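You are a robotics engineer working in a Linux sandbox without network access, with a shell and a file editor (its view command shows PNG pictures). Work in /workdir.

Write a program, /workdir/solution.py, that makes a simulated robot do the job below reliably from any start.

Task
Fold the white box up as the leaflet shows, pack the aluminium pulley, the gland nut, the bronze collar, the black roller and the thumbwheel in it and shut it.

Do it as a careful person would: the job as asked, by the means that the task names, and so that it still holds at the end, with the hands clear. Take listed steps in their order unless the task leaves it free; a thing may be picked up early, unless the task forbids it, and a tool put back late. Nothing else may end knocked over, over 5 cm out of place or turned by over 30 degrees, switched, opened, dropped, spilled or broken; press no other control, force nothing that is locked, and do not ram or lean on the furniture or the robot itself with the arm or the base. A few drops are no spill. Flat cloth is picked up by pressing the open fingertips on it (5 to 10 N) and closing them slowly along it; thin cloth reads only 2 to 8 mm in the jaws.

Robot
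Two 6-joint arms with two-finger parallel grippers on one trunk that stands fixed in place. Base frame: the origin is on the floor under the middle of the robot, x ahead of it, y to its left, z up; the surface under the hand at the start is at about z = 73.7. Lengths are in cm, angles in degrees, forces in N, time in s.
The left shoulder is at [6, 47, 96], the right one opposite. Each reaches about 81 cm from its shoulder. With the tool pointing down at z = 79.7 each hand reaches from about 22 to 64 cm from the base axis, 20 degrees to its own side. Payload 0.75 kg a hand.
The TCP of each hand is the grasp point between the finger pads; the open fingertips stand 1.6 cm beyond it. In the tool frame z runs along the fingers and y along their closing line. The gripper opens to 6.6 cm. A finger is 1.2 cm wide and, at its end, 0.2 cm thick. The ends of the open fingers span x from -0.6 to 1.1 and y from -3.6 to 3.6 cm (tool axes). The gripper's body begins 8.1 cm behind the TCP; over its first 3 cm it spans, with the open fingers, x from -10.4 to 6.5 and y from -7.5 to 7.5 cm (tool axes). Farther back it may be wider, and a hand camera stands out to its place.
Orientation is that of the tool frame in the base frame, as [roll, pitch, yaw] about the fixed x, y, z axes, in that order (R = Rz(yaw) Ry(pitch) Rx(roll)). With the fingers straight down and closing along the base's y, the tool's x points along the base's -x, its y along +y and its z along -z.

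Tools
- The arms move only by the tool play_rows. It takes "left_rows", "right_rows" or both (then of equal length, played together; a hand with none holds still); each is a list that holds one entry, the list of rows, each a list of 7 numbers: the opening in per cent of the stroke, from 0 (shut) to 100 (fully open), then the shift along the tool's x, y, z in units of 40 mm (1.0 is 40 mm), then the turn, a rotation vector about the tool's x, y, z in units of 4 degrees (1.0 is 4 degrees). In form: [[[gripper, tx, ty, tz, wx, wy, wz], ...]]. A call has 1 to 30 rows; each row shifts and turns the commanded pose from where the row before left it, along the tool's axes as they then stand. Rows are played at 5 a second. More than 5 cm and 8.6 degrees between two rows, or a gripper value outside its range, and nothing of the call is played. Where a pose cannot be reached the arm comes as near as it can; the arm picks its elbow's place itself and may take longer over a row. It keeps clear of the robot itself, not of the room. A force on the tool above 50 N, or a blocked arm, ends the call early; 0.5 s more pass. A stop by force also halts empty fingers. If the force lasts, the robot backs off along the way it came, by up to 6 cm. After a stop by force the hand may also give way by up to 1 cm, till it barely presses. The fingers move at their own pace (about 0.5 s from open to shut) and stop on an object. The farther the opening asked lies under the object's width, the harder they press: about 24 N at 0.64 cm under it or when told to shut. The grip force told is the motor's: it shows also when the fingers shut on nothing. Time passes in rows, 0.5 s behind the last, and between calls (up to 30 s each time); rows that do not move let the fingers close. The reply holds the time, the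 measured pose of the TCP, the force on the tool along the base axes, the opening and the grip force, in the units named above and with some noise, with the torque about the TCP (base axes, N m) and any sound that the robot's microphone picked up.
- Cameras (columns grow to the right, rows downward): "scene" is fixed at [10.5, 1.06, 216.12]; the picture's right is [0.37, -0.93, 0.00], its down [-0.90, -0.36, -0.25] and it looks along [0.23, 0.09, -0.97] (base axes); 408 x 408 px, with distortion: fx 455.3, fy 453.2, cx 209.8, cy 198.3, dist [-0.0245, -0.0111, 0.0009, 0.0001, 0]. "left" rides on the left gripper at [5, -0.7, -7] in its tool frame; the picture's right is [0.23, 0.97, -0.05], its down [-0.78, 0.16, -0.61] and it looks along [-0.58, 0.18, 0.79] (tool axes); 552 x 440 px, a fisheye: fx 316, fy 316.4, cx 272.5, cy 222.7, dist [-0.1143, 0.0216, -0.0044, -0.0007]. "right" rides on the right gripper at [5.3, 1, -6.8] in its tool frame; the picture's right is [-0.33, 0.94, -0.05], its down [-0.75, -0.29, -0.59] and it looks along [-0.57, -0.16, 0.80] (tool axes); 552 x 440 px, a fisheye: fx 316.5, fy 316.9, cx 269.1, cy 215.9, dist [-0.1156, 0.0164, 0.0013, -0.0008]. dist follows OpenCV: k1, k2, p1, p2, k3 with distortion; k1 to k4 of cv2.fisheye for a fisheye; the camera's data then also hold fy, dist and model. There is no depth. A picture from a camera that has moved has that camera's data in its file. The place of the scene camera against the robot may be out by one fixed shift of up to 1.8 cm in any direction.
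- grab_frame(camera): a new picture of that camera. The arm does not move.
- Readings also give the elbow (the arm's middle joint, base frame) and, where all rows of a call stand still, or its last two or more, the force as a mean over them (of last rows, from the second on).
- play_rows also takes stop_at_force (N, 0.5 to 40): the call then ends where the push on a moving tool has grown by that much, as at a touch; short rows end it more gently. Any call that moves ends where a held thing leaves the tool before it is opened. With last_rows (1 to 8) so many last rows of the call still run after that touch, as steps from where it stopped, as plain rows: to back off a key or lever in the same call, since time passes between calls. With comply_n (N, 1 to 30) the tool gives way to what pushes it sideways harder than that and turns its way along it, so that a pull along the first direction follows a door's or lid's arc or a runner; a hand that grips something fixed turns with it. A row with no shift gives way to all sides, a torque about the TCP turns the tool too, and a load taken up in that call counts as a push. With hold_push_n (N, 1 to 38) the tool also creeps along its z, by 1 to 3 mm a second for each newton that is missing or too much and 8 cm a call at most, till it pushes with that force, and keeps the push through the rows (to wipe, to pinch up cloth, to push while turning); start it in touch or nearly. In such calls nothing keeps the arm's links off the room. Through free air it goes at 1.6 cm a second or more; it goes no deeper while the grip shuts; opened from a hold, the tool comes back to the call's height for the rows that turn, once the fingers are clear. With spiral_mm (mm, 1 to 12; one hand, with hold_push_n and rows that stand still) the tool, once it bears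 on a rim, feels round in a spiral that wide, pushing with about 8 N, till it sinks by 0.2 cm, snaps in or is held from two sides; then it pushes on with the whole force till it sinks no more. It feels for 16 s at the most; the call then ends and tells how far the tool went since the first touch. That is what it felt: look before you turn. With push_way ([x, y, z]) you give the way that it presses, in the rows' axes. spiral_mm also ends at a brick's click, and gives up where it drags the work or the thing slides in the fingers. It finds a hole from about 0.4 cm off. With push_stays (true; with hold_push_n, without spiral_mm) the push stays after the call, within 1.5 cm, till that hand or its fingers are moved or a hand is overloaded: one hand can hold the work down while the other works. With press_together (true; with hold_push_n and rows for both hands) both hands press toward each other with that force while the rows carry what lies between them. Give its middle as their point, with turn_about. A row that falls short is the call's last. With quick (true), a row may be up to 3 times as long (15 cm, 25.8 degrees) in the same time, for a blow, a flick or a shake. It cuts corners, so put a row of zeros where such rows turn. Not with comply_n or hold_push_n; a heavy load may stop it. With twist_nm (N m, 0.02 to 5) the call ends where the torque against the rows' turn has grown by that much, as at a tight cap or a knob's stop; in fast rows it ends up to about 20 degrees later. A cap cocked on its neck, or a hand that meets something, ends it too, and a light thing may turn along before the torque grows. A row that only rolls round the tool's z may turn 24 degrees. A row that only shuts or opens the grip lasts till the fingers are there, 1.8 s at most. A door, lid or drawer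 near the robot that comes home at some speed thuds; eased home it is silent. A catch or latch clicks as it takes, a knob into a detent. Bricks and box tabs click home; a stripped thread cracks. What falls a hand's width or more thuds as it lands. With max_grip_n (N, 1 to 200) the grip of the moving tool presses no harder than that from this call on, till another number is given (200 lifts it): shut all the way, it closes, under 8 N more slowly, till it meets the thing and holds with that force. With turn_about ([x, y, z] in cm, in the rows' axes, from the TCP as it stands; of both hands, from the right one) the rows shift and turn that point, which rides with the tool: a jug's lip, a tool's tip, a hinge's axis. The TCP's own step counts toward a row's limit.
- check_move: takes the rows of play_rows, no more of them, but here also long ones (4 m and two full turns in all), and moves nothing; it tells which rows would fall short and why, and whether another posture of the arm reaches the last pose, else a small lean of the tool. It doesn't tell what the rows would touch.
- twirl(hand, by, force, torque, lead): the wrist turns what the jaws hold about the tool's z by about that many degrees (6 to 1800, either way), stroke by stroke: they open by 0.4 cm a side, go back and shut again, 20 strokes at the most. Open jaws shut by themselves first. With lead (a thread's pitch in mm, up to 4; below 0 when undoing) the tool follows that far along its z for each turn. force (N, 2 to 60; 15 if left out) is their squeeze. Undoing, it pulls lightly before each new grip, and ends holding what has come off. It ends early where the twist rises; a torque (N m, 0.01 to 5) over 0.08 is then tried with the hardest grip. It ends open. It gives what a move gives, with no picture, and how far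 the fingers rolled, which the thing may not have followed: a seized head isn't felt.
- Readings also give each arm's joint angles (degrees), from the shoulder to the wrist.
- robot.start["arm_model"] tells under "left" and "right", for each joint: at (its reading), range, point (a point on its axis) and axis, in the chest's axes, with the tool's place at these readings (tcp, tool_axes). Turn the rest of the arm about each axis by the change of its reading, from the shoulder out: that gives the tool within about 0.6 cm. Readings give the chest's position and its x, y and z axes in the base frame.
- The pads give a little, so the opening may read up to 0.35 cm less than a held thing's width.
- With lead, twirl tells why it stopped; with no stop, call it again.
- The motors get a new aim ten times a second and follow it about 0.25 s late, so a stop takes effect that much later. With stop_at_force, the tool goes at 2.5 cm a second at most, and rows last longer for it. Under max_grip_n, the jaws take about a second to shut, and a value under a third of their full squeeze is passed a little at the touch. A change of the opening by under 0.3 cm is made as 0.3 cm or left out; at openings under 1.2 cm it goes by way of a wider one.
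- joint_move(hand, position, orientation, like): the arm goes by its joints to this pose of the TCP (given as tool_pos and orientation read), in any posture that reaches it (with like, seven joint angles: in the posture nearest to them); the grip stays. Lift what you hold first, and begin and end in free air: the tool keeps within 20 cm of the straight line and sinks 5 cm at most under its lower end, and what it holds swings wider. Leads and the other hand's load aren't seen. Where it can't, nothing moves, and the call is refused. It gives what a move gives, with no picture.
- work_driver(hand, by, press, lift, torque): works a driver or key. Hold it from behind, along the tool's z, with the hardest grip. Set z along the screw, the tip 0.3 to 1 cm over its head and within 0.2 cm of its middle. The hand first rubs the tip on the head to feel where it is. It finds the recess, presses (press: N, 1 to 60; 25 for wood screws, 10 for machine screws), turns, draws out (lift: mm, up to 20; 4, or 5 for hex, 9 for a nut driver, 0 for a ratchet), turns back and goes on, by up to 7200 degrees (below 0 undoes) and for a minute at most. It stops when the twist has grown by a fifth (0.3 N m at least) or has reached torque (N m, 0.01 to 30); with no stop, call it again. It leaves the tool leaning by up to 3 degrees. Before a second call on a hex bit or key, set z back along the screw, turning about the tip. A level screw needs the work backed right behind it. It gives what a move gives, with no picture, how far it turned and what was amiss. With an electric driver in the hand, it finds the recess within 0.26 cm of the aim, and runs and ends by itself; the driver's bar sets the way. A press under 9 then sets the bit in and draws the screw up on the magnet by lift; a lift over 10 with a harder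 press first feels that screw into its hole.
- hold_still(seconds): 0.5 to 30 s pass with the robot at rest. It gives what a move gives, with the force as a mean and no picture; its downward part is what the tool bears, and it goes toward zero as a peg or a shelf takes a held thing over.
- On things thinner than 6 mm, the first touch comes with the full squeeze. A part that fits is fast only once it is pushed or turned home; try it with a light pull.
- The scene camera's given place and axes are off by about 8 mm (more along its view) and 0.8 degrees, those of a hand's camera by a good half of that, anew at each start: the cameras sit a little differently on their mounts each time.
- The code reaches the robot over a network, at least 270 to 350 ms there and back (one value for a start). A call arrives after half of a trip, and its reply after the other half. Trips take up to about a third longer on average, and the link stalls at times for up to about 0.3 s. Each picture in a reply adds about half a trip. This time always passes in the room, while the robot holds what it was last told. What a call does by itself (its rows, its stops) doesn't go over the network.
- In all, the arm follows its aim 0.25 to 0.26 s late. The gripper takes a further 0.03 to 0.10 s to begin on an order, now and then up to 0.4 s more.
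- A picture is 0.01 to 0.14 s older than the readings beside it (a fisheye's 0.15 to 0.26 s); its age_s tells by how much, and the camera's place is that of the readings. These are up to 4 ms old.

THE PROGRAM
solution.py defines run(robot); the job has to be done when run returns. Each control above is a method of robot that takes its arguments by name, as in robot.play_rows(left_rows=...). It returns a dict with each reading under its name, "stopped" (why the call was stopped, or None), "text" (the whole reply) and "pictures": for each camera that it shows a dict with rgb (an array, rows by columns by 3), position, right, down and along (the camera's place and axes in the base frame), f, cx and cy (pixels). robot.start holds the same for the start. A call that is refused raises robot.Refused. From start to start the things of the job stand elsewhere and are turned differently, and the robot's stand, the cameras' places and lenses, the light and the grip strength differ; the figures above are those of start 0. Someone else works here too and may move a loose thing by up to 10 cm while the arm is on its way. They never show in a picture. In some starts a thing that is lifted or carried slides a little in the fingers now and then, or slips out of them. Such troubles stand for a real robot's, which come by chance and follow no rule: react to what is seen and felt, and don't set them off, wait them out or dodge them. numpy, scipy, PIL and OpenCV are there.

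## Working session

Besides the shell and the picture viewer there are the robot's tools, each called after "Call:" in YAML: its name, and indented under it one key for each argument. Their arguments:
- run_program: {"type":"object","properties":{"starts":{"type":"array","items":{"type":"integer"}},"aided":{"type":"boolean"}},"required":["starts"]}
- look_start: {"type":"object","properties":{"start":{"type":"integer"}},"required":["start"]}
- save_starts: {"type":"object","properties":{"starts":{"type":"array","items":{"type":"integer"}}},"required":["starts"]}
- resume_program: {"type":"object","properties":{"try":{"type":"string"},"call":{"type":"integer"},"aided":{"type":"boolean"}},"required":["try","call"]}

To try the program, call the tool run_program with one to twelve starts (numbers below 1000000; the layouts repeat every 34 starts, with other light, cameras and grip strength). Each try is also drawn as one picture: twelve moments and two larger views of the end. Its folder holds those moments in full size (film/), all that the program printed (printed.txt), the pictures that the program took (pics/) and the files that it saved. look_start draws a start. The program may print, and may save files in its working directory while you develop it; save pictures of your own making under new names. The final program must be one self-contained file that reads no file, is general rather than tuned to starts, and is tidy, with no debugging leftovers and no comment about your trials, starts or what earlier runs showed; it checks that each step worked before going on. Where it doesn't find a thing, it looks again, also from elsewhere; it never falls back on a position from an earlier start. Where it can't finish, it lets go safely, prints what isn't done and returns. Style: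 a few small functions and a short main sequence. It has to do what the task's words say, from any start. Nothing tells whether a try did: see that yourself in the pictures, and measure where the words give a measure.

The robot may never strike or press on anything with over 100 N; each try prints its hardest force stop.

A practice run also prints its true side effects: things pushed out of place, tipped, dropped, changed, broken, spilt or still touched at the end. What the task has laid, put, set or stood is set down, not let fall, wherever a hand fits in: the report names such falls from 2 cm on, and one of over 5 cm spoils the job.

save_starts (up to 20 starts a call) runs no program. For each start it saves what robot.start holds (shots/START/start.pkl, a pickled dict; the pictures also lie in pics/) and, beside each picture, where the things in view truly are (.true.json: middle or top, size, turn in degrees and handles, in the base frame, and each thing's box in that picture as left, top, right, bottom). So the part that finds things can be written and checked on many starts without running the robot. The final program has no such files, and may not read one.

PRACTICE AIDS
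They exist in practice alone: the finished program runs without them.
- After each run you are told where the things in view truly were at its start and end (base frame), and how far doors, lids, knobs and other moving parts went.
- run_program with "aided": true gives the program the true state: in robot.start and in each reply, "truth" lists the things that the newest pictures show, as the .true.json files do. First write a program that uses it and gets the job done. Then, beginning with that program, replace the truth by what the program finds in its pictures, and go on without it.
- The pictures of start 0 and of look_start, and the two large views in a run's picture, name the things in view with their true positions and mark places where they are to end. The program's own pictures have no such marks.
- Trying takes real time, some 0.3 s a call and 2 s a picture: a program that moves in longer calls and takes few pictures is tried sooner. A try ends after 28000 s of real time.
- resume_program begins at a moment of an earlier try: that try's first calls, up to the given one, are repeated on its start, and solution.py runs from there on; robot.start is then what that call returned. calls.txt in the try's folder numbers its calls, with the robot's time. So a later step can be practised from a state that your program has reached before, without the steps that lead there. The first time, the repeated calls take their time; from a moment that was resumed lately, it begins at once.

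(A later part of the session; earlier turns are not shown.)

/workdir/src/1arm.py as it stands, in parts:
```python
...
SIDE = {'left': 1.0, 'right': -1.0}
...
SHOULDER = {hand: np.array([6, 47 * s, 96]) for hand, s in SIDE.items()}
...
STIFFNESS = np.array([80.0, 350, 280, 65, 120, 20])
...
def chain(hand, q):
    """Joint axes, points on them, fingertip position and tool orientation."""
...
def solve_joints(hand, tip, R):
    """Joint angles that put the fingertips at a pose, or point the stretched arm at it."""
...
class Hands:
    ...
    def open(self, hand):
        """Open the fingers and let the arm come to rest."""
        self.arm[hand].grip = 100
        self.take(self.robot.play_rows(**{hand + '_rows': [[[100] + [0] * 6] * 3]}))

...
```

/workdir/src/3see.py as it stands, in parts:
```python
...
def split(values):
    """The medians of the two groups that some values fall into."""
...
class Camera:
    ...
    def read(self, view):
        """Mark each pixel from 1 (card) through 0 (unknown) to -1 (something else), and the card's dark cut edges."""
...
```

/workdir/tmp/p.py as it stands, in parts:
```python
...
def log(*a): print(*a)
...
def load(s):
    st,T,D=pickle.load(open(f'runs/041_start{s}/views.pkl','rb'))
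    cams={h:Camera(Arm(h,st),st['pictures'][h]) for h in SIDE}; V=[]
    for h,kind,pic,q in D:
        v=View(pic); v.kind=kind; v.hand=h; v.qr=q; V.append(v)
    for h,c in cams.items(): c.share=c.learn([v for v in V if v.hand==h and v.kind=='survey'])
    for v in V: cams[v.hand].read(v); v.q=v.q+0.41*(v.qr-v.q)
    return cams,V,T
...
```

```bash
cd /workdir && cat src/3see.py
```

```text
CELL = 0.5
GRID = np.dstack(np.meshgrid(np.arange(0, 100, CELL), np.arange(-80, 80, CELL)))


def level(z, grid=GRID):
    return np.dstack([grid, np.full(grid.shape[:2], z)])


def blur(image, sigma):
    return cv2.GaussianBlur(image.astype(np.float32), (0, 0), sigma)


def disc(radius):
    return cv2.getStructuringElement(cv2.MORPH_ELLIPSE, (2 * radius + 1,) * 2)


def sample(image, pixels):
    return cv2.remap(image, pixels.astype(np.float32), None, cv2.INTER_LINEAR)


def fill(shape, polygons):
    mask = np.zeros(shape[:2], np.uint8)
    for polygon in polygons:
        cv2.fillPoly(mask, [np.round(polygon * 16).astype(np.int32)], 1, shift=4)
    return mask


def strokes(lines, step):
    """Short pieces, as pairs of points, spread along some lines."""
    return np.array([[a + (b - a) * t, a + (b - a) * (t + 0.01)] for a, b in np.array(lines, float)
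                     for n in [int(np.linalg.norm(b - a) / step)] for t in (np.arange(n) + 0.5) / max(n, 1)])


def split(values):
    """The medians of the two groups that some values fall into."""
    low, high = np.percentile(values, [5, 80])
    for _ in range(5):
        middle = (low + high) / 2
        low, high = np.median(values[values <= middle]), np.median(values[values >= middle])
    return low, high


class View:
    """A fisheye picture and where it was taken from."""

    def __init__(self, picture):
        self.rgb, self.place = blur(picture['rgb'], 0.7), np.array(picture['position'])
        self.axes = Rot.from_matrix(np.column_stack([picture[k] for k in ('right', 'down', 'along')])).as_matrix()
        self.focal, self.centre = (picture['f'], picture['fy']), (picture['cx'], picture['cy'])
        self.lens = [*picture['dist'][::-1], 1]
        self.light, self.grey = self.rgb[..., :2].max(axis=2) + 3, self.rgb[..., 2] + 3
        self.tint = np.log(self.light / self.grey)

    def pixels(self, points):
        p = (points - self.place) @ self.axes
        r = np.hypot(p[..., 0], p[..., 1]) + 1e-9
        t = np.minimum(np.arctan2(r, p[..., 2]), 1.4)
        return p[..., :2] * (t * np.polyval(self.lens, t * t) / r)[..., None] * self.focal + self.centre

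    def silhouette(self, faces):
        """The pixels that the white faces of the box cover."""
        faces = [points + HALF_CARD * normal * np.sign(normal @ (self.place - points[0])) for points, normal in faces]
        pixels = self.pixels(np.concatenate(faces))
        return fill(self.card.shape, np.split(pixels, np.cumsum([len(face) for face in faces])[:-1]))

    def edges(self, pieces, reach):
        """Which pieces of an outline have an edge near them, those edges' pixels, and their normals."""
        a, b = self.pixels(pieces).transpose(1, 0, 2)
        normal = (b - a)[:, ::-1] * [-1, 1] / (np.linalg.norm(b - a, axis=1)[:, None] + 1e-9)
        steps = np.arange(-reach - 2, reach + 2.1, 0.5)
        across = a[:, None] + normal[:, None] * steps[:, None]
        grey, card = sample(self.grey, across), sample(self.card, across)
        drop = np.maximum(grey[:, 3:-5] - grey[:, 5:-3], 0)
        score = drop * (card[:, :-8] > 0.3) * (card[:, 8:] < -0.3)
        weight = drop ** 2 * (np.abs(np.arange(drop.shape[1]) - score.argmax(axis=1)[:, None]) <= 3) + 1e-9
        found = score.max(axis=1) > 4
        return found, (a + normal * (weight @ steps[4:-4] / weight.sum(axis=1))[:, None])[found], normal[found]


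def align(views, arrange, values, reaches):
    """Fit the values with which arrange(values) lays an outline on the edges in the views."""
    for reach in reaches:
        pieces = arrange(values)
        edges = [view.edges(pieces, reach) for view in views]

        def misfit(x):
            points = arrange(x)[:, 0]
            return np.concatenate([np.sum((view.pixels(points[found]) - edge) * normal, axis=1)
                                   for view, (found, edge, normal) in zip(views, edges)])
        miss, unity = misfit(values), np.eye(len(values))
        slope, step = np.array([misfit(values + 0.001 * e) - miss for e in unity]) / 0.001, 0 * values
        for _ in range(8):
            weighted = slope / ((reach / 5) ** 2 + (miss + step @ slope) ** 2) / 2
            step = -np.linalg.solve(weighted @ slope.T + unity, weighted @ miss + values)
        values = values + step
    miss = misfit(values)
    DEV['miss'] = miss, edges  # dev
    return values, np.mean(np.abs(np.append(miss, 9)) < 1.5)


class Camera:
    """A hand's camera: how it sits behind the fingers, and what card and wood look like to it."""

    def __init__(self, arm, picture):
        self.arm, self.mount = arm, View(picture)
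        tip, R = arm.pose()
        self.given = self.mount.place, self.mount.axes = (self.mount.place - tip) @ R, R.T @ self.mount.axes
        self.aim = unit(self.mount.axes @ [0, -sind(35), cosd(35)] - 1.5 * unit(self.mount.place))

    def view(self, picture):
        view = View(picture)
        R = view.axes @ self.given[1].T
        view.camera, view.q = self, solve_joints(self.arm.hand, view.place - R @ self.given[0], R)
        return view

    def learn(self, views):
        """The open fingers are what stays dark in most of the views."""
        brightest = np.percentile([view.light for view in views], 75, axis=0).astype(np.float32)
        dark, bright = split(brightest[::4, ::4])
        fingers = np.sign(0.6 * dark + 0.4 * bright - brightest)
        self.clear = cv2.erode((fingers < 0).astype(np.float32), disc(3))
        self.bright = bright
        self.card, self.wood = split(np.concatenate([v.tint[v.light > 0.5 * bright][::7] for v in views]))
        self.wood_rgb = np.median(np.concatenate([v.rgb[(v.light > 0.5 * bright) & (np.abs(v.tint - self.wood) < 0.05)][::7] for v in views]), axis=0)
        corner, edge = np.array([0.49, self.arm.width / 2, 0]), -0.98 * X
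        lines = np.array([[corner + [0.54, 1.36, -2.7], corner + 0.19 * Y], [corner, corner + edge],
                          [corner + edge, corner + edge + [-1.62, 0.45, -4.5]]])
        pieces = strokes(np.r_[lines, lines[:, ::-1] * [1, -1, 1]], 0.15)
        self.mount.grey, self.mount.card = -brightest, fingers

        def arrange(x):
            self.mount.place, self.mount.axes = self.given[0] + 0.4 * x[:3], rotmat(0.006 * x[3:]) @ self.given[1]
            return pieces
        return align([self.mount], arrange, np.zeros(6), (25, 20, 12, 8, 4, 3))[1]

    def locate(self, view):
        """Put a view where the calibrated arm held the camera."""
        tip, R = self.arm.pose(view.q)
        view.place, view.axes = tip + R @ self.mount.place, R @ self.mount.axes

    def read(self, view):
        """Mark each pixel from 1 (card) through 0 (unknown) to -1 (something else), and the card's dark cut edges."""
        white = np.clip(((self.card + self.wood) / 2 - view.tint) * 4 / (self.wood - self.card), -1, 1)
        lit = np.clip((view.light / self.bright - np.where(white > 0, 0.35, 0.15)) * 10, 0, 1)
        view.card = (white * lit * self.clear).astype(np.float32)
        darker = 1 - view.light / cv2.morphologyEx(view.light, cv2.MORPH_CLOSE, disc(4))
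        view.cut = blur(np.clip(darker / 0.15 - 0.6, 0, 1) * self.clear, 1.5)
        self.locate(view)
        return view


def match(maps, shape, border, yaws, leeway):
    """The place (x, y, yaw) at which a shape lies on card and its border off card in some maps of the table."""
    best = []
    for yaw in yaws:
        inner, outer = (fill((161, 161), [np.array(p) @ turn(Z, yaw)[:2, :2].T / CELL + 80]) for p in (shape, border))
        template = 2.0 * inner - cv2.dilate(inner, disc(6)) * outer
        score = sum(cv2.dilate(s, disc(leeway)) + 0.2 * s for s in (cv2.filter2D(m, -1, template, borderType=0) for m in maps))
        best.append((score.max(), *GRID.reshape(-1, 2)[score.argmax()], yaw))
    return max(best)[1:]


def find_blank(views, height):
    maps = [np.minimum(sample(view.card, view.pixels(level(height))), GRID[..., 0] < 66) for view in views]
    x, y, yaw = match(maps, OUTLINE, mirrored([(40, -40), (40, 40)]), np.radians(np.arange(-90, 270, 6)), 6)
    return Box([x, y, height], yaw)


def calibrate(arms, views, box, errors, reaches):
    """Fit both arms' errors and the blank's place to the blank's outline in the views."""
    outline = np.array([(x, y, HALF_CARD) for x, y in OUTLINE])
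    pieces, middle, yaw = strokes(list(zip(outline, np.roll(outline, -1, axis=0))), 0.4), box.middle, box.yaw

    def arrange(x):
        box.middle, box.yaw = middle + 5 * x[:3], yaw + 0.2 * x[3]
        for arm, own in zip(arms, x[4:].reshape(2, -1)):
            arm.adjust(own)
        for view in views:
            view.camera.locate(view)
        return box.middle + pieces @ turn(Z, box.yaw).T
    values, share = align(views, arrange, np.r_[np.zeros(4), errors], reaches)
    return values[4:], share


class Leaflet:
    """The leaflet's stand, which the hands and the box keep clear of."""

    def __init__(self, views, box):
        ground = level(box.middle[2])
        card = sum(sample(view.card * (1 - view.silhouette(box.faces())), view.pixels(ground)) for view in views)
        x, y, yaw = match([np.clip(card, -1, 1)], mirrored([(2, -21), (2, 21)]), [(-5, -24), (2, -24), (2, 24), (-5, 24)],
                          np.radians(np.arange(-70, 71, 2)), 0)
        self.axes = turn(Z, yaw)
        self.foot = [x, y, box.middle[2]] - 2 * self.axes[:, 0]

    def gap(self, points):
        x, y, z = ((points - self.foot) @ self.axes).T
        beyond = np.array([0.45 * z - 0.89 * x, np.abs(y) - 21, z - 27])
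        return np.linalg.norm(np.maximum(beyond, 0), axis=0) + np.minimum(beyond.max(axis=0), 0)

    def mask(self, view):
        corners = [(x, y, z) for x, z in ((-0.7, 0), (13, 28), (21, 0)) for y in np.linspace(-22, 22, 5)]
        hull = cv2.convexHull(view.pixels(self.foot + corners @ self.axes.T).astype(np.float32))
        return fill(view.card.shape, [hull[:, 0]])


def mosaic(views, points, show):
    """The mean of show(colours) over the views, on a level grid of points; colours are logarithms against the wood."""
    total, weights = 0, 0.05
    for view in views:
        pixels, away = view.pixels(points), np.linalg.norm(points - view.place, axis=2)
        weight = sample(view.camera.clear, pixels) * (40 * (view.place[2] - points[0, 0, 2]) / away ** 2) ** 3
        total = total + weight[..., None] * show(np.log((sample(view.rgb, pixels) + 10) / (view.camera.wood_rgb + 10)))
        weights = weights + weight[..., None]
    return total / weights


class Area:
    """The convex piece of ground that some points span."""

    def __init__(self, points):
        self.hull = cv2.convexHull(points[:, :2].astype(np.float32))

    def inside(self, points):
        return np.array([cv2.pointPolygonTest(self.hull, (p[0], p[1]), True) for p in points])


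def find_table(views, box):
    r, g, b = mosaic(views, level(box.middle[2]), lambda colours: colours + 1).transpose(2, 0, 1) - 1
    wood = (np.abs(r - g) < 0.12) & (np.abs(g - b) < 0.2) & (g > -0.6) & (GRID[..., 0] < 85)
    return Area(GRID[cv2.morphologyEx(wood.astype(np.uint8), cv2.MORPH_OPEN, disc(8)) > 0])


# For each part: the radii of its top face's rim and of its hole, its colour against the wood, and its seat in the box.
PARTS = {
    'gland nut': (1.75, 0.82, (0, 0, -0.3), (-4.4, 4.1)),
    'bronze collar': (1.35, 0.9, (0, -0.25, -0.35), (4.4, 4.1)),
    'black roller': (2.07, 0.37, (-0.8, -0.6, -0.3), (4.4, -3.7)),
    'thumbwheel': (1.77, 0.35, (0, -1, -0.9), (-4.4, -3.7)),
    'aluminium pulley': (2.52, 0.5, (0, 0.2, 0.45), (0, 0.2)),
}
PART_HEIGHT = 1.8


def with_edges(colours):
    """Colours followed by their edges, which are vectors at twice the edge's direction."""
    dy, dx = np.gradient(colours, axis=(0, 1))
    edges = np.sum((dx + 1j * dy) ** 2, axis=2)
    edges /= cv2.dilate(np.abs(edges), disc(1)) + 0.005
    return np.dstack([colours, edges.real, edges.imag])


def find_parts(views, middle, span, least):
    """Where the parts' rims, holes and colours show within a span round a point of the ground."""
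    x, y = np.meshgrid(*[np.arange(-s - 3, s + 3, 0.15) for s in span])
    points = middle + level(PART_HEIGHT, np.dstack([x, y]))
    picture, offsets = mosaic(views, points, with_edges), np.add.outer(*np.outer([1j, 1], np.arange(-20, 21) * 0.15)) + 1e-9

    def ring(radius):
        weight = np.exp(-((np.abs(offsets) - radius) / 0.12) ** 2)
        return weight / weight.sum()

    def roundness(radius):
        kernel = ring(radius) * offsets / offsets.conj()
        return np.maximum(cv2.filter2D(picture[..., 3], -1, kernel.real) + cv2.filter2D(picture[..., 4], -1, kernel.imag), 0)

    def score(outer, hole, colour, _):
        off = cv2.filter2D(picture[..., :3], -1, ring((outer + hole) / 2)) - colour
        return np.cbrt(roundness(outer) ** 2 * roundness(hole)) / (1 + 2 * off.var(axis=2) + 0.3 * off.mean(axis=2) ** 2)
    scores, found = np.array([score(*part) for part in PARTS.values()]), {}
    DEV['scores'] = scores.copy(), points, roundness  # dev
    while scores.max() > least:
        k, i, j = np.unravel_index(scores.argmax(), scores.shape)
        found[list(PARTS)[k]] = points[i, j] - PART_HEIGHT * Z
        scores[k] = scores[:, np.hypot(x - x[i, j], y - y[i, j]) < 3] = 0
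    return found


def track(views, leaflet, box, loose=(), doubtful=()):
    """The box moved, and its loose panels turned, till its silhouettes cover the most card and the least else."""
    cards = [view.card * (1 - leaflet.mask(view)) for view in views]
    names = list(dict.fromkeys([*doubtful, *loose]))
    place, angles = box.place(), np.array([box.fold[name] for name in names])

    def posed(x):
        return box.moved(place + x[:3] * [1, 1, 0.06], zip(names, angles + 8 * x[3:]))

    @functools.cache
    def score(*x):
        trial = posed(np.array(x))
        faces, cuts = list(trial.faces()), trial.cuts()
        return sum(card[view.silhouette(faces) > 0].sum() + 25 * sample(view.cut, view.pixels(cuts[None])).sum()
                   for view, card in zip(views, cards)) - 10 * np.abs(x).sum()

    def best(x, way, steps):
        return max((x + step * way for step in [0, *steps]), key=lambda x: score(*x))
    ways = list(np.eye(3 + len(names)))
    ways += [ways[3 + names.index(PANELS[name][0])] - 1.25 * way for name, way in zip(names, ways[3:]) if PANELS[name][0] in names]
    x = 0 * ways[0]
    for step in [2] * 3 + [1, 1, 0.5, 0.5, 0.25, 0.25, 0.25, 0.125, 0.125, 0.0625, 0.0625]:
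        for i, way in enumerate(ways):
            if step == 2 and 3 <= i < 3 + len(doubtful):
                x = best(x, way, (np.arange(-48, 113, 4) - angles[i - 3]) / 8 - x[i])
            x = best(x, way, [-step, step] if step < 2 else [-4, -2, 2, 4])
    return posed(x), score(*x)
```

```bash
cd /workdir && ls dev_ok040 dev && cat dev/devlog.py && cat dev_ok040/lid.py 2>/dev/null | head -120
```

```text
dev:
arm.py
base0.py
box.py
cam.py
cheat.py
devlog.py
dry.py
e1.py
e10.py
e11.py
e12.py
e13.py
e14.py
e15.py
e16.py
e17.py
e18.py
e19.py
e2.py
e20.py
e21.py
e22.py
e23.py
e2lib.py
e3.py
e4.py
e5.py
e6.py
e7.py
e8.py
e9.py
flat.py
kin.py
lid.py
p0.py
pack.py
see.py
steps.py
wrap.py
x0.py
x1.py
y1.py

dev_ok040:
arm.py
base0.py
box.py
cam.py
devlog.py
dry.py
e1.py
e10.py
e11.py
e12.py
e13.py
e14.py
e15.py
e16.py
e17.py
e18.py
e19.py
e2.py
e20.py
e21.py
e22.py
e2lib.py
e3.py
e4.py
e5.py
e6.py
e7.py
e8.py
e9.py
flat.py
kin.py
lid.py
p0.py
pack.py
steps.py
x0.py
x1.py

import pickle
np.set_printoptions(precision=2, suppress=True, linewidth=220)
SHORT = {'left side': 'Ls', 'right side': 'Rs', 'left front ear': 'Lfe', 'right front ear': 'Rfe', 'left back ear': 'Lbe', 'right back ear': 'Rbe', 'front wall': 'F', 'wall top': 'T', 'inner wall': 'I', 'back wall': 'B', 'lid': 'Lid', 'left lid wing': 'Lw', 'right lid wing': 'Rw', 'lid flap': 'Fl'}
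TRUTH = {}
NCALL = [0]
def log(*a):
    with open('log.txt', 'a') as f: print(*a, file=f)
DEV = {}
PIV = {'Ls': (-10.15, 0), 'Rs': (10.15, 0), 'F': (0, -8.15), 'B': (0, 8.15)}
def truth(reply):
    P, yaws, b = [], [], None
    for t in reply.get('truth') or []:
        n = t['name']
        if n == 'white box': b = t; P.append((0, 0, *t['centre'][:2])); yaws.append(t['yaw'])
        elif n[10:] in SHORT:
            k = SHORT[n[10:]]; TRUTH[k] = t['now']
            if k in PIV: P.append((*PIV[k], *t['pivot'][:2]))
            if k == 'Lid' and abs(TRUTH.get('B', 0)) < 2: P.append((0, 13.26, *t['pivot'][:2]))
            if k == 'Fl' and abs(TRUTH.get('B', 0)) + abs(TRUTH.get('Lid', 0)) < 2: P.append((0, 28.58, *t['pivot'][:2]))
        elif 'white' not in n: DEV[n] = t
    if b:
        P = np.array(P); u = (P[:, 0] + 1j * P[:, 1]) * np.exp(1j * np.radians(b['yaw'])); v = P[:, 2] + 1j * P[:, 3]
        d = np.angle(np.sum(np.conj(u - u.mean()) * (v - v.mean())) + 33); c = v.mean() - u.mean() * np.exp(1j * d)
        TRUTH['box'] = (round(float(c.real), 1), round(float(c.imag), 1), b['centre'][2], round(float(b['yaw'] + np.degrees(d)), 1), b['tilt'])
    return ' '.join(f'{k}={v}' if k == 'box' else f'{k}={round(v)}' for k, v in TRUTH.items() )
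LAST = ['']
ORIGIN = np.zeros(3)
def vec(v, d=2): return '[' + ' '.join(f'{x:.{d}f}' for x in v) + ']'
def dev_reply(H, r):
    DEV['H'] = H
    extra = [l[:130] for l in r['text'].split('\n') if not l.startswith(('left_', 'right_', 'chest', 'time_s', 'left joints', 'right joints'))]
    extra += [f'{k}={r[k]}' for k in r if k not in ('text','truth','stopped','pictures','time_s','arm_model') and not k.startswith(('left', 'right', 'chest'))]
    extra = [e for e in extra if e.strip() and 'stops so far' not in e]
    t = truth(r); parts = []
    for h, a in H.arm.items():
        p = a.pose()[0]
        if np.linalg.norm(p - getattr(a, 'shown', 0)) > 0.15:
            parts.append(f"{h[0]}{vec((p-DEV['box'].middle)@DEV['box'].axes() if 'box' in DEV else p,1)} e{vec(p-a.goal[0])} F{vec(a.force,0)} w{a.width:.1f}"); a.shown = p; a.shown_goal = a.goal
    if not DEV.get('quiet') or extra or r['stopped']: log(f"{r['time_s']:.0f}", *parts, ' '.join(w for w in t.replace(', ', ',').split() if w not in LAST[0].replace(', ', ',').split()), r['stopped'] or '', *extra); LAST[0] = t
    with open('rec.pkl', 'ab') as f:
        pickle.dump(dict(t=r['time_s'], truth=dict(TRUTH), **{h: dict(q=a.q, cmd=a.command, aim=a.aim, lean=a.lean.copy(), push=a.push, pose=a.pose(), goal=a.goal, F=a.force, M=r[h + '_wrist_torque'], w=a.width, gf=r[h + '_grip_force']) for h, a in H.arm.items()}), f)


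def on_panel(box, name, point, z, x, grip, **fold):
    """A waypoint given in the flat blank's axes that rides on a panel."""
    p, z, x = box.at(box.folded(name, np.array(point) + np.array([0 * X, z, x]), **fold))
    return dict(tip=p, R=frame(z - p, x - p), grip=grip, push=0 * Z)


def tray_hold(box, force=30):
    return [to | dict(grip=100) for to in hold_path(box, box.front_hand, (0, -2.5), force, tilt=20)]


def carry(job, path):
    """Slide the held tray to where the lid hand has room for path(box), and go to the path's start."""
    hands, box = job.hands, job.box
    place, room = best_place(job, box, lambda b: {b.lid_hand: path(b), b.front_hand: tray_hold(b)[-1:]})
    log('   place', vec(place * [1, 1, 57.3], 1), f'room {room:.1f}')
    if np.any(place != box.place()):
        hands.play({box.front_hand: [tray_hold(box.put(p), 8)[-1] for p in np.linspace(box.place(), place, 6)]
                    + tray_hold(box)[-1:]}, step=1)
        job.see()
    hands.go(box.lid_hand, path(box)[0])


def flap_pose(box, wall, lid, flap, grip=0, back=0.0, inside=0.0):
    return on_panel(box, 'flap', [0, 30.4 + back, inside], -Y, -X, grip, **{'back wall': wall, 'lid': lid, 'flap': flap})


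def slowly(job, hand, p, n=3):
    for i in range(0, len(p), n):
        job.hands.play({hand: p[i:i + n]}, step=1.5)


def lid_arc(box):
    arc = Arc(box, box.lid_hand, 'lid', 0, 19.54, 25, depth=2.4)
    arc.moment = 8
    return arc


def lid_path(box):
    """Get under the raised edge, lift the lid, take it by the flap and pull the back wall up with it."""
    arc = lid_arc(box)
    path = [arc.at(2, 1.3)] + [arc.behind(a) for a in np.linspace(2, 65, 9)]
    path += [flap_pose(box, 0, 65, 0, g, inside=0.031 * g) for g in (100, 80, 60, 40, 20, 0, 0, 0)]
    up = [flap_pose(box, b, np.interp(b, [0, 70], [65, 16]), 0) for b in np.linspace(0, 86, 9)]
    path += [dict(to, push=-7 * to['R'][:, 2]) for to in up]
    return path + [flap_pose(box, b, 18, 0) for b in (70, 54)] + [flap_pose(box, 54, 18, 0, 70, back) for back in (0, 0, 0, 6)]


def raise_lid(job):
    box, hand = job.box, job.box.lid_hand
    log('== lid')
    carry(job, lambda b: [lid_arc(b).at(0, 1, 10)] + lid_path(b))
    lift_edge(job, lid_arc(box), 9, 35)
    slowly(job, hand, lid_path(box), 4)
    job.hands.park(hand)
    job.see()


def wing_path(box, name):
    """Take a wing by its faces, roll it round its crease, hold it there and let it go at rest."""
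    out = PANELS[name][2]

    def at(angle, grip, up=0.0):
        return on_panel(box, name, 13 * out + (25.3 + up) * Y, -Y * cosd(27) - out * sind(27), -out, grip, **{name: angle})
    roll = [at(a, 0) for a in (0, 0, 0, *np.linspace(0, 157, 12), *[157] * 22, *np.linspace(157, 88, 6))]
    return [at(0, 100, 6), at(0, 100)] + roll + [at(88, 60)] * 3 + [at(88, 60, 6)]


def lid_step(job, path):
    hand = job.box.lid_hand
    carry(job, path)
    slowly(job, hand, path(job.box))
    job.hands.park(hand)
    job.see()


def flap_path(box):
    """Take the flap by its faces and roll it round its crease, dipping the lid to give the wrist room."""
    wall, lid, rest = box.fold['back wall'], box.fold['lid'], 73

    def at(angle, grip, back=0.0):
        return flap_pose(box, np.interp(angle, [rest, 130], [wall, 10]), np.interp(angle, [rest, 130], [lid, 8]), angle, grip, back)
    roll = [at(a, 0) for a in (0, 0, 0, *np.linspace(0, 130, 12), *[130] * 22, *np.linspace(130, rest, 7))]
    return [at(0, 100, 7), at(0, 100)] + roll + [at(rest, 45)] * 3 + [at(rest, 45, 7)]
```

```bash
cd /workdir && ls runs | tail -16; grep '@' runs/045*/log.txt | cut -c1-220
```

```text
043_start5
043_start6
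043_start8
044_start0
044_start1
044_start12
044_start14
044_start16
044_start27
044_start3
044_start30
044_start33
044_start4
044_start5
044_start8
045_start0
@ 0 goal [30.31 10.39] e [0.13 -0.03 0.03] rot [-0.1 -0.4 -0.0] push [0 0 0] F [9 -3 -3] w6.59 h [-2.07 0.57] B=0.0 Lid=0.0 Fl=0.0
@ 1 goal [30.31 1.69] e [0.05 0.18 0.03] rot [0.4 -0.2 0.1] push [0 0 0] F [4 -1 3] w6.59 h [-2.07 0.57] B=0.0 Lid=-0.0 Fl=0.0
@ 2 goal [30.31 1.27] e [0.04 0.21 0.09] rot [0.3 -0.0 0.2] push [0 0 -3] F [-2 2 13] w6.59 h [-2.07 0.56] B=0.0 Lid=-0.0 Fl=0.0
@ 3 goal [30.01 1.27] e [0.08 0.45 0.11] rot [0.1 0.1 0.6] push [0 -3 -2] F [-10 12 18] w6.59 h [-2.08 0.56] B=0.0 Lid=-0.0 Fl=0.0
@ 4 goal [29.81 1.27] e [0.17 0.14 0.11] rot [-0.1 -0.1 0.4] push [-0 -16 -2] F [-6 19 14] w6.59 h [-1.92 0.56] B=0.0 Lid=-0.0 Fl=-0.0
@ 5 goal [29.81 1.29] e [0.18 0.11 0.07] rot [-0.0 -0.1 0.4] push [-0 -16 0] F [-7 19 3] w6.59 h [-1.92 0.56] B=0.0 Lid=-0.0 Fl=-0.0
@ 6 goal [29.81 1.44] e [0.16 0.12 -0.08] rot [0.0 -0.1 0.3] push [0 -16 -0] F [0 17 -6] w6.62 h [-1.92 0.56] B=0.0 Lid=0.0 Fl=-0.0
@ 7 goal [29.80 1.59] e [0.17 0.15 -0.13] rot [0.1 -0.1 0.3] push [-0 -16 -1] F [3 16 -9] w6.62 h [-1.93 0.56] B=0.0 Lid=0.2 Fl=-0.0
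@ 8 goal [29.79 1.74] e [0.18 0.15 -0.19] rot [0.2 -0.2 0.3] push [0 -16 -1] F [3 16 -9] w6.62 h [-1.93 0.56] B=0.0 Lid=0.5 Fl=-0.0
@ 9 goal [29.76 1.95] e [0.22 0.17 -0.16] rot [0.1 -0.2 0.3] push [-0 -16 -2] F [3 16 -8] w6.62 h [-1.93 0.57] B=0.0 Lid=1.2 Fl=-0.0
@ 10 goal [29.72 2.17] e [0.22 0.20 -0.16] rot [0.1 -0.2 0.3] push [0 -16 -2] F [2 16 -8] w6.62 h [-1.93 0.57] B=0.0 Lid=1.8 Fl=-0.0
@ 11 goal [29.65 2.46] e [0.23 0.26 -0.19] rot [0.1 -0.2 0.3] push [-0 -16 -3] F [2 17 -8] w6.62 h [-1.93 0.57] B=0.0 Lid=2.6 Fl=-0.0
@ 12 goal [29.55 2.74] e [0.24 0.34 -0.18] rot [0.1 -0.3 0.2] push [-0 -15 -5] F [3 17 -8] w6.62 h [-1.93 0.57] B=0.1 Lid=3.3 Fl=-0.0
@ 13 goal [29.38 3.14] e [0.25 0.47 -0.24] rot [0.5 -0.3 0.1] push [-0 -15 -6] F [0 17 -7] w6.62 h [-1.92 0.57] B=0.4 Lid=4.0 Fl=-0.0
@ 14 goal [29.17 3.53] e [0.24 0.67 -0.40] rot [0.6 -0.2 0.3] push [0 -14 -8] F [-1 18 -7] w6.62 h [-1.93 0.57] B=0.4 Lid=4.7 Fl=-0.0
@ 15 goal [28.82 4.01] e [0.24 0.97 -0.47] rot [0.6 -0.2 0.5] push [0 -13 -10] F [1 17 -6] w6.62 h [-1.93 0.57] B=0.4 Lid=5.9 Fl=-0.0
@ 16 goal [28.41 4.43] e [0.24 1.33 -0.63] rot [0.8 -0.2 0.7] push [0 -11 -11] F [-2 18 -7] w6.62 h [-1.95 0.58] B=0.4 Lid=6.5 Fl=0.9
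@ 17 goal [29.42 5.65] e [-0.17 0.13 -0.13] rot [0.1 0.4 -0.0] push [0 0 0] F [5 -0 -6] w6.59 h [-1.95 0.56] B=0.0 Lid=0.0 Fl=0.9
@ 18 goal [29.42 10.65] e [0.13 0.06 -0.01] rot [-0.1 -0.0 0.4] push [0 0 0] F [-1 0 -6] w6.59 h [-1.95 0.56] B=0.0 Lid=-0.0 Fl=0.9
```

```bash
cd /workdir && cat tmp/q7.py seg.py show.sh sum.py; cat dev/dry.py | head -80
```

```text
exec(open('/workdir/tmp/p.py').read())
def recs(s):
    f=open(rundir(s)+'/rec.pkl','rb'); R=[]
    while True:
        try: R.append(pickle.load(f))
        except EOFError: return R
def force(h,a):
    ax,pt,tip,_=chain(h,a['q']); J=np.cross(ax,tip-pt)/100; w=1/(STIFFNESS*FRICTION*[1,3,1,1,1,1])
    return a['push']+np.linalg.lstsq(J*w[:,None],STIFFNESS*(a['aim']-a['q'])*w,rcond=None)[0]
if __name__=='__main__':
  for s in sys.argv[1:]:
    R=recs(s); o=[]; top=0
    for r in R:
        a=r['truth'].get('Rs',0)
        if a>top+.5 and a<150:
            top=a; h=max(SIDE,key=lambda h:r[h]['push'][2]); y=np.radians(r['truth']['box'][3]); F=force(h,r[h])@turn(Z,y)
            o.append(f"{a:.0f}:{F@[-sind(a),0,cosd(a)]:.1f}")
    print(s,*o)
# seg.py START 'step words' ATTEMPT SKIP KEYS... : worker records of one attempt
import pickle,numpy as np,sys,glob
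s=sys.argv[1]; d=sorted(glob.glob(f'/workdir/runs/*_start{s}'))[-1] if s.isdigit() else glob.glob('/workdir/runs/%s_start%s'%tuple(s.split(':')))[0]
L=[l.split() for l in open(d+'/log.txt') if l.startswith('##')]; name,nth=(sys.argv[2]+':0').split(':')[:2]
i=[i for i,w in enumerate(L) if ' '.join(w[2:])=='STEP '+name][int(nth)]; j=[j for j in range(i,len(L)) if L[j][2]=='glance'][int(sys.argv[3])]
t0,t1=float(L[j][1]),float(L[j+1][1]); keys=sys.argv[5:]
f=open(d+'/rec.pkl','rb'); R=[]
while True:
    try: R.append(pickle.load(f))
    except EOFError: break
v=lambda a,n=1:'['+' '.join(f'{x:.{n}f}'.replace('-0.0','0').replace('0.','.') if abs(x)<1 and n else f'{x:.{n}f}' for x in a)+']'
R=[r for r in R if t0-1<r['t']<t1]; h=max(('left','right'),key=lambda h:R[1][h]['push'][2] if name!='back wall' or nth=='0' else -R[1][h]['w']); print('--',s,h,t0)
a,b=(sys.argv[4]+':').split(':')[:2]
for r in [r for r in R if r[h]['pose'][0][2]<99][int(a):int(b) if b else None]:
    b=r['truth'].get('box',(0,0,0,0)); c,s=np.cos(np.radians(b[3])),np.sin(np.radians(b[3])); A=np.array([[c,-s,0],[s,c,0],[0,0,1]])
    m=np.array([float(x) for x in ' '.join(L[j]).split('box[')[1].split(']')[0].split()[:2]]+[float(L[0][L[0].index('z')+1])])
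    print(v((r[h]['pose'][0]-m)@A)+'e'+v((r[h]['pose'][0]-r[h]['goal'][0])@A)+('p'+v(r[h]['push']@A,0) if np.any(r[h]['push']) else '')+(f"w{r[h]['w']:.1f}" if r[h]['w']<6.4 else ''),*[f"{r['truth'].get(k,0):.0f}" if k!='box' else v(b[:2]+b[3:]) for k in keys])
#!/bin/bash
# show.sh START FROM_PATTERN
sed -n "/${2:-.}/,\$p" $(/workdir/last.sh $1)/log.txt | grep -v ' 2[67]\.[0-9]\] e' | cut -c1-190
import sys,glob,re,collections
for d in sorted(glob.glob(f'/workdir/runs/{sys.argv[1]}_start*'),key=lambda d:int(re.findall(r'start(\d+)',d)[0])):
    o=[]
    for l in open(d+'/log.txt'):
        w=l.split()
        if 'STEP' in l: o.append(' '+''.join(x[0] for x in w[3:])+':')
        elif 'STUCK' in l: o.append('('+re.sub(r'stopped in row \d+ |\(the readings.*?\)|; the comm.*|the force on the tool passed its limit at|the arm was |the |hand|[()]','',l[9:].strip())[:44].replace('  ',' ')+')')
        elif l.startswith('## '): o.append({'slide':'s','glance':'F','move':'m','CRASH':'CRASH'}.get(w[2] if w[1]!='CRASH' else 'CRASH',''))
    print(re.findall(r'start(\d+)',d)[0],''.join(o))
import sys
exec(open('/workdir/tmp/p.py').read())
LAY={s:fake(s) for s in (list(map(int,sys.argv[1:])) or STARTS)}
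class Dry:
    class Refused(Exception): pass
    def __init__(s,n):
        s.start=pickle.load(open(f'/workdir/shots/{n}/start.pkl','rb')); s.start.pop('truth',0); s.q={h:np.radians(np.delete(s.start[h+'_joint angles'],2)) for h in SIDE}; s.t=0; s.calls=0; s.pics=0; s.w=dict.fromkeys(SIDE,6.6)
    def rep(s):
        r=dict(s.start); r['time_s']=s.t; r['text']='left_'; s.calls+=1
        for h,q in s.q.items():
            p,R=chain(h,q)[2:]; r[h+'_tool_pos']=p-R@TIP; r[h+'_orientation']=Rot.from_matrix(R).as_euler('xyz',degrees=True); r[h+'_joint angles']=np.degrees(np.insert(q,2,0)); r[h+'_width']=s.w[h]
        return r
    def joint_move(s,hand,position,orientation,like):
        R=Rot.from_euler('xyz',orientation,degrees=True).as_matrix(); q=solve_joints(hand,position+R@TIP,R); q=q+gravity_torque(hand,q)/STIFFNESS
        job=DEV.get('job')
        if job:
            path=[dict(zip(('tip','R'),chain(hand,a)[2:])) for a in np.linspace(s.q[hand],q,14)]; o=balls([dict(zip(('tip','R'),chain(OTHER[hand],s.q[OTHER[hand]])[2:]))])
            g=np.array([(gap(B,(job.box.points(),0)),(job.leaflet.gap(B[0])-B[1]).min(),gap(B,o)) for B in map(lambda t:balls([t]),path)])
            if g.min()<1: log('   swing',hand,vec(path[0]['tip'],0),vec(path[-1]['tip'],0),'box/leaf/other',vec(g.min(axis=0),1),g.argmin(axis=0))
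        s.q[hand]=q; s.t+=2; return s.rep()
    def play_rows(s,**k):
        for h in s.q:
            if h+'_rows' in k:
                rows=k[h+'_rows'][0]; assert 0<len(rows)<=30; s.q[h]=DEV['H'].arm[h].aim; s.w[h]=max(rows[-1][0]*.066,DEV.get('held',.2)); n=len(rows)
        s.t+=.9+n/5; return s.rep()
    def grab_frame(s,camera): s.pics+=1; return s.start
def survey(job):
    job.__dict__.update({k:v for k,v in LAY[S].__dict__.items() if k not in('hands','camera')}); DEV['job']=job; DEV['real']=dict(job.parts)
    job.survey_views()
    for h in SIDE: print('close',len([job.snap(h,to) for to in job.close_poses(h)])); job.hands.park(h)
Job.survey=survey; Camera.read=lambda s,v:v
track=lambda views,leaflet,box,*a:(box,0)
find_parts=lambda views,middle,span,least:{n:p for n,p in DEV['real'].items() if np.all(np.abs(p-middle)[:2]<span)}
exec(open('dev/wrap.py').read())
wrap(G,'move_part',lambda job,hand,name,path:DEV.update(held=2*PARTS[name][0]),lambda r,job,hand,name,path:(DEV.update(held=.2),DEV['real'].update({name:np.r_[path[-1]['tip'][:2],job.ground]})))
def log(*a):
    a=' '.join(map(str,a))
    if not any(w in a for w in(' look ',' glance ',' part ')): print(a)
for S in LAY:
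    DEV.clear(); DEV.update(dry=1,quiet=1); print('=====',S); d=Dry(S); run(d); print('calls',d.calls,'pics',d.pics)
```

```bash
cd /workdir && cat > tmp/r1.py <<'E'
exec(open('/workdir/tmp/q7.py').read().split("if __name__")[0])
import glob
for d in sorted(glob.glob('runs/04[34]_start*')):
    L=[l.split() for l in open(d+'/log.txt') if l.startswith('##')]
    i=[i for i,w in enumerate(L) if ' '.join(w[2:])=='STEP back wall']
    if not i: continue
    js=[j for j in range(i[0],len(L)) if L[j][2]=='glance']
    if not js: continue
    j=js[0]; t0,t1=float(L[j][1]),float(L[j+1][1]) if L[j+1][1]!='CRASH' else 1e9
    f=open(d+'/rec.pkl','rb'); R=[]
    while True:
        try: R.append(pickle.load(f))
        except EOFError: break
    R=[r for r in R if t0<r['t']<t1]; h=max(SIDE,key=lambda h:R[1][h]['push'][2])
    o=[]
    for r in R[1:5]:
        a=r[h]; p=a['pose'][0]
        o.append(f"d{np.linalg.norm((p-SHOULDER[h])[:2]):.0f} z{p[2]:.1f} P{np.linalg.norm(a['push']):.0f} F{np.round(a['F']).astype(int)} L{r['truth']['Lid']:.0f}")
    a=R[1][h]; ax,pt,tip,_=chain(h,a['q']); J=np.cross(ax,tip-pt); C=(J.T/STIFFNESS)@J/100; w,v=np.linalg.eigh(C)
    print(d[5:],*o,'K',np.round(1/w),np.round(v[:,0],1))
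E
python tmp/r1.py
```

```text
043_start15 d27 z74.9 P10 F[-5 10  6] L-0 d27 z81.5 P0 F[ 1 -1  4] L-0 d35 z89.3 P0 F[ 6 -7 -1] L-0 d35 z89.3 P0 F[ 7 -6 -1] L-0 K [96.  9.  7.] [ 0.3 -0.3 -0.9]
043_start16 d27 z85.1 P0 F[ 6 -4 -3] L0 d27 z75.0 P10 F[-16  29  32] L-0 d27 z81.3 P0 F[ 0 -1  4] L-0 d35 z89.3 P0 F[ 6 -7 -2] L-0 K [82. 10.  6.] [-0.4  0.4  0.8]
043_start2 d27 z75.1 P10 F[0 1 6] L-0 d24 z84.9 P0 F[ 6 -3 -3] L-0 d22 z103.7 P0 F[ 0 -1 -5] L-0 d22 z103.8 P0 F[ 0  0 -5] L-0 K [90. 10.  7.] [ 0.3 -0.4 -0.9]
044_start0 d36 z75.3 P16 F[-7 19  8] L-0 d35 z77.6 P0 F[ 1 -1  4] L0 d40 z89.7 P0 F[ 9 -6 -1] L0 d40 z89.7 P0 F[ 9 -7 -1] L0 K [44.  8.  5.] [-0.4  0.3  0.9]
044_start1 d29 z76.0 P16 F[-8 22 19] L-0 d29 z78.1 P0 F[ 3 -1  4] L-0 d36 z90.4 P0 F[ 8 -6 -1] L-0 d36 z90.4 P0 F[ 7 -6 -1] L-0 K [76. 10.  6.] [-0.3  0.3  0.9]
044_start27 d35 z84.8 P0 F[ 8  3 -3] L0 d35 z75.0 P16 F[ -4 -17  10] L0 d35 z77.1 P0 F[2 2 4] L0 d40 z89.1 P0 F[ 8  7 -1] L0 K [40.  8.  5.] [ 0.5  0.3 -0.8]
044_start3 d28 z85.8 P0 F[ 7 -4 -1] L0 d27 z75.7 P16 F[-2  1  4] L-0 d24 z85.5 P0 F[ 6 -2 -4] L-0 d22 z103.7 P0 F[ 0  0 -5] L-0 K [76. 10.  7.] [ 0.4 -0.4 -0.8]
044_start33 d31 z75.4 P16 F[-12  22  14] L-0 d31 z77.5 P0 F[ 1 -1  4] L-0 d37 z89.6 P0 F[ 7 -7 -2] L-0 d37 z89.6 P0 F[ 8 -6 -2] L-0 K [62.  9.  6.] [ 0.4 -0.3 -0.9]
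044_start4 d29 z84.7 P0 F[ 7 -3 -2] L0 d29 z74.7 P16 F[-8 20 14] L-0 d28 z77.1 P0 F[ 2 -2  4] L-0 d36 z89.0 P0 F[ 6 -7 -2] L-0 K [67.  9.  6.] [ 0.4 -0.4 -0.8]
```

```bash
cd /workdir && cat > tmp/r2.py <<'E'
exec(open('/workdir/tmp/q7.py').read().split("if __name__")[0])
import glob
for d in sorted(glob.glob('runs/04[234]_start*')):
    f=open(d+'/rec.pkl','rb'); R=[]
    while True:
        try: R.append(pickle.load(f))
        except EOFError: break
    best=max(((np.linalg.norm(r[h]['cmd'][0]-chain(h,r[h]['q'])[2]),r['t'],h,r) for r in R for h in SIDE),key=lambda x:x[0])
    a=best[3][best[2]]; dq=np.degrees(solve_joints(best[2],*a['cmd'])-a['q'])
    print(d[5:],f"{best[0]:.1f}cm t{best[1]:.0f} dq",np.round(dq,1),np.round(a['push']),'blocked' if 'blocked' in open(d+'/log.txt').read() else '')
E
python tmp/r2.py | sort -k2 -n | tail -14; grep -h -B2 blocked runs/04*/log.txt | cut -c1-330 | head -24
```

```text
044_start4 9.0cm t320 dq [ 6.   2.9  1.8 -0.6  1.7 -0.1] [-14.  -2. -30.] 
043_start15 9.1cm t224 dq [ 5.9  2.8  2.  -0.8  2.   0.3] [-14.  -3. -30.] 
043_start4 9.1cm t321 dq [ 6.1  3.1  1.5 -0.4  1.7 -0.2] [-14.  -2. -30.] 
044_start12 9.1cm t278 dq [ 6.2  2.9  1.7 -0.6  1.7  0.2] [-14.   3. -30.] 
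043_start2 9.2cm t314 dq [ 6.4  3.1  1.3 -0.4  1.9  0.5] [-14.  -3. -30.] 
044_start1 9.5cm t314 dq [ 6.4  2.7  2.4 -0.8  1.8  0. ] [-16.  -1. -30.] 
042_start7 9.7cm t275 dq [6.4 2.4 2.3 0.  1.8 0.1] [-14.  -3. -30.] 
042_start10 10.0cm t337 dq [ 9.2 -0.9  0.9  1.   2.1  0.3] [-24.   8.  -4.] blocked
043_start16 10.3cm t436 dq [ 7.1  2.9  1.7  0.1  2.3 -0. ] [-16.  -4. -30.] 
044_start5 10.5cm t152 dq [  0.8 -15.3  -1.6  -4.6  14.2   8.1] [0. 0. 0.] 
043_start27 11.8cm t313 dq [  8.5  11.7 -26.4 -16.7  15.4  -1.6] [-1.  6. -3.] 
043_start8 13.4cm t327 dq [11.5 -0.5  1.   2.4  1.6 -0.2] [-26.   9.  -4.] blocked
044_start8 13.5cm t387 dq [12.1 -1.3  0.4  1.9  2.   0.4] [-24.  15.  -2.] blocked
043_start3 26.8cm t1075 dq [-24.5  21.  -29.5 -14.2  10.2   7. ] [0. 0. 0.] 
## 251 glance p32 box[40.0 0.9 -15.1] err[-0.1 0.1 -0.5] Rs=4/2 cpu0.1 
254 r[13.2 -2.4 11.9] e[0.16 0.19 1.00] F[-6 -4 3] w6.6 box=(40.2,0.4,73.2,-14.8,0) 
257 l[-4.4 -2.9 0.7] e[0.64 -0.03 0.34] F[1 1 0] w3.3 r[11.5 -2.3 1.1] e[-0.46 0.44 0.24] F[1 3 1] w6.6 box=(39.6,0.8,73.2,-14.3,0) Rs=3 stopped in row 12 (right hand): the arm was blocked (hand on something outside); the commanded pose is now the measured one stops so far: 1 stopped in row 12 (right hand): the arm was blocked (
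   STUCK stopped in row 12 (right hand): the arm was blocked (hand on something outside); the commanded pose is now the measured one
--
## 290 glance p35 box[38.3 1.0 -17.2] err[-0.2 -0.0 -0.7] Rs=9/5 cpu0.1 
293 r[13.3 -2.2 12.2] e[0.31 0.30 1.27] F[3 1 5] w6.6   stops so far: 1 stops so far=1
296 l[-4.4 -2.6 0.7] e[0.88 0.03 0.31] F[1 1 0] w3.3 r[11.6 -2.3 1.1] e[-0.39 0.45 0.24] F[1 2 -0] w6.6 box=(37.9,0.9,73.2,-16.7,0) stopped in row 13 (right hand): the arm was blocked (hand on something outside); the commanded pose is now the measured one stops so far: 2 stopped in row 13 (right hand): the arm was blocked (hand 
   STUCK stopped in row 13 (right hand): the arm was blocked (hand on something outside); the commanded pose is now the measured one
--
## 328 glance p38 box[36.3 1.3 -19.0] err[0.0 -0.0 -0.1] Rs=4/5 cpu0.1 
332 r[13.2 -2.2 12.2] e[0.24 0.36 1.22] F[2 2 4] w6.6   stops so far: 2 stops so far=2
335 l[-4.2 -2.6 0.6] e[0.93 0.08 0.26] F[4 -2 -1] w3.3 r[11.3 -2.3 1.1] e[-0.65 0.52 0.24] F[-4 -1 2] w6.6 box=(35.8,1.2,73.2,-19.2,0) stopped in row 13 (right hand): the arm was blocked (hand on something outside); the commanded pose is now the measured one stops so far: 3 stopped in row 13 (right hand): the arm was blocked (ha
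   STUCK stopped in row 13 (right hand): the arm was blocked (hand on something outside); the commanded pose is now the measured one
--
## 281 glance p35 box[40.1 4.6 -18.4] err[0.1 -0.0 -0.3] Rs=0/0 cpu0.1 
284 r[13.0 -2.6 11.7] e[-0.09 0.04 0.77] F[-13 -10 2] w6.6  
288 r[11.9 -2.2 1.7] e[-0.03 0.40 0.88] F[-4 -2 0] w6.6 box=(39.6,4.3,74.7,-18.3,0) stopped in row 13 (right hand): the arm was blocked (hand on something outside); the commanded pose is now the measured one stopped in row 13 (right hand): the arm was blocked (hand on something outside); the commanded pose is now the measured on
   STUCK stopped in row 13 (right hand): the arm was blocked (hand on something outside); the commanded pose is now the measured one
--
## 320 glance p38 box[40.1 4.3 -19.7] err[0.1 -0.1 -0.1] Rs=0/1 cpu0.1 
323 r[13.2 -2.3 12.3] e[0.19 0.29 1.34] F[2 1 3] w6.6  
327 r[11.9 -2.3 1.7] e[-0.12 0.30 0.89] F[0 -1 0] w6.6  stopped in row 14 (right hand): the arm was blocked (hand on something outside); the commanded pose is now the measured one stopped in row 14 (right hand): the arm was blocked (hand on something outside); the commanded pose is now the measured one stopped in row 14 (right h
   STUCK stopped in row 14 (right hand): the arm was blocked (hand on something outside); the commanded pose is now the measured one
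```

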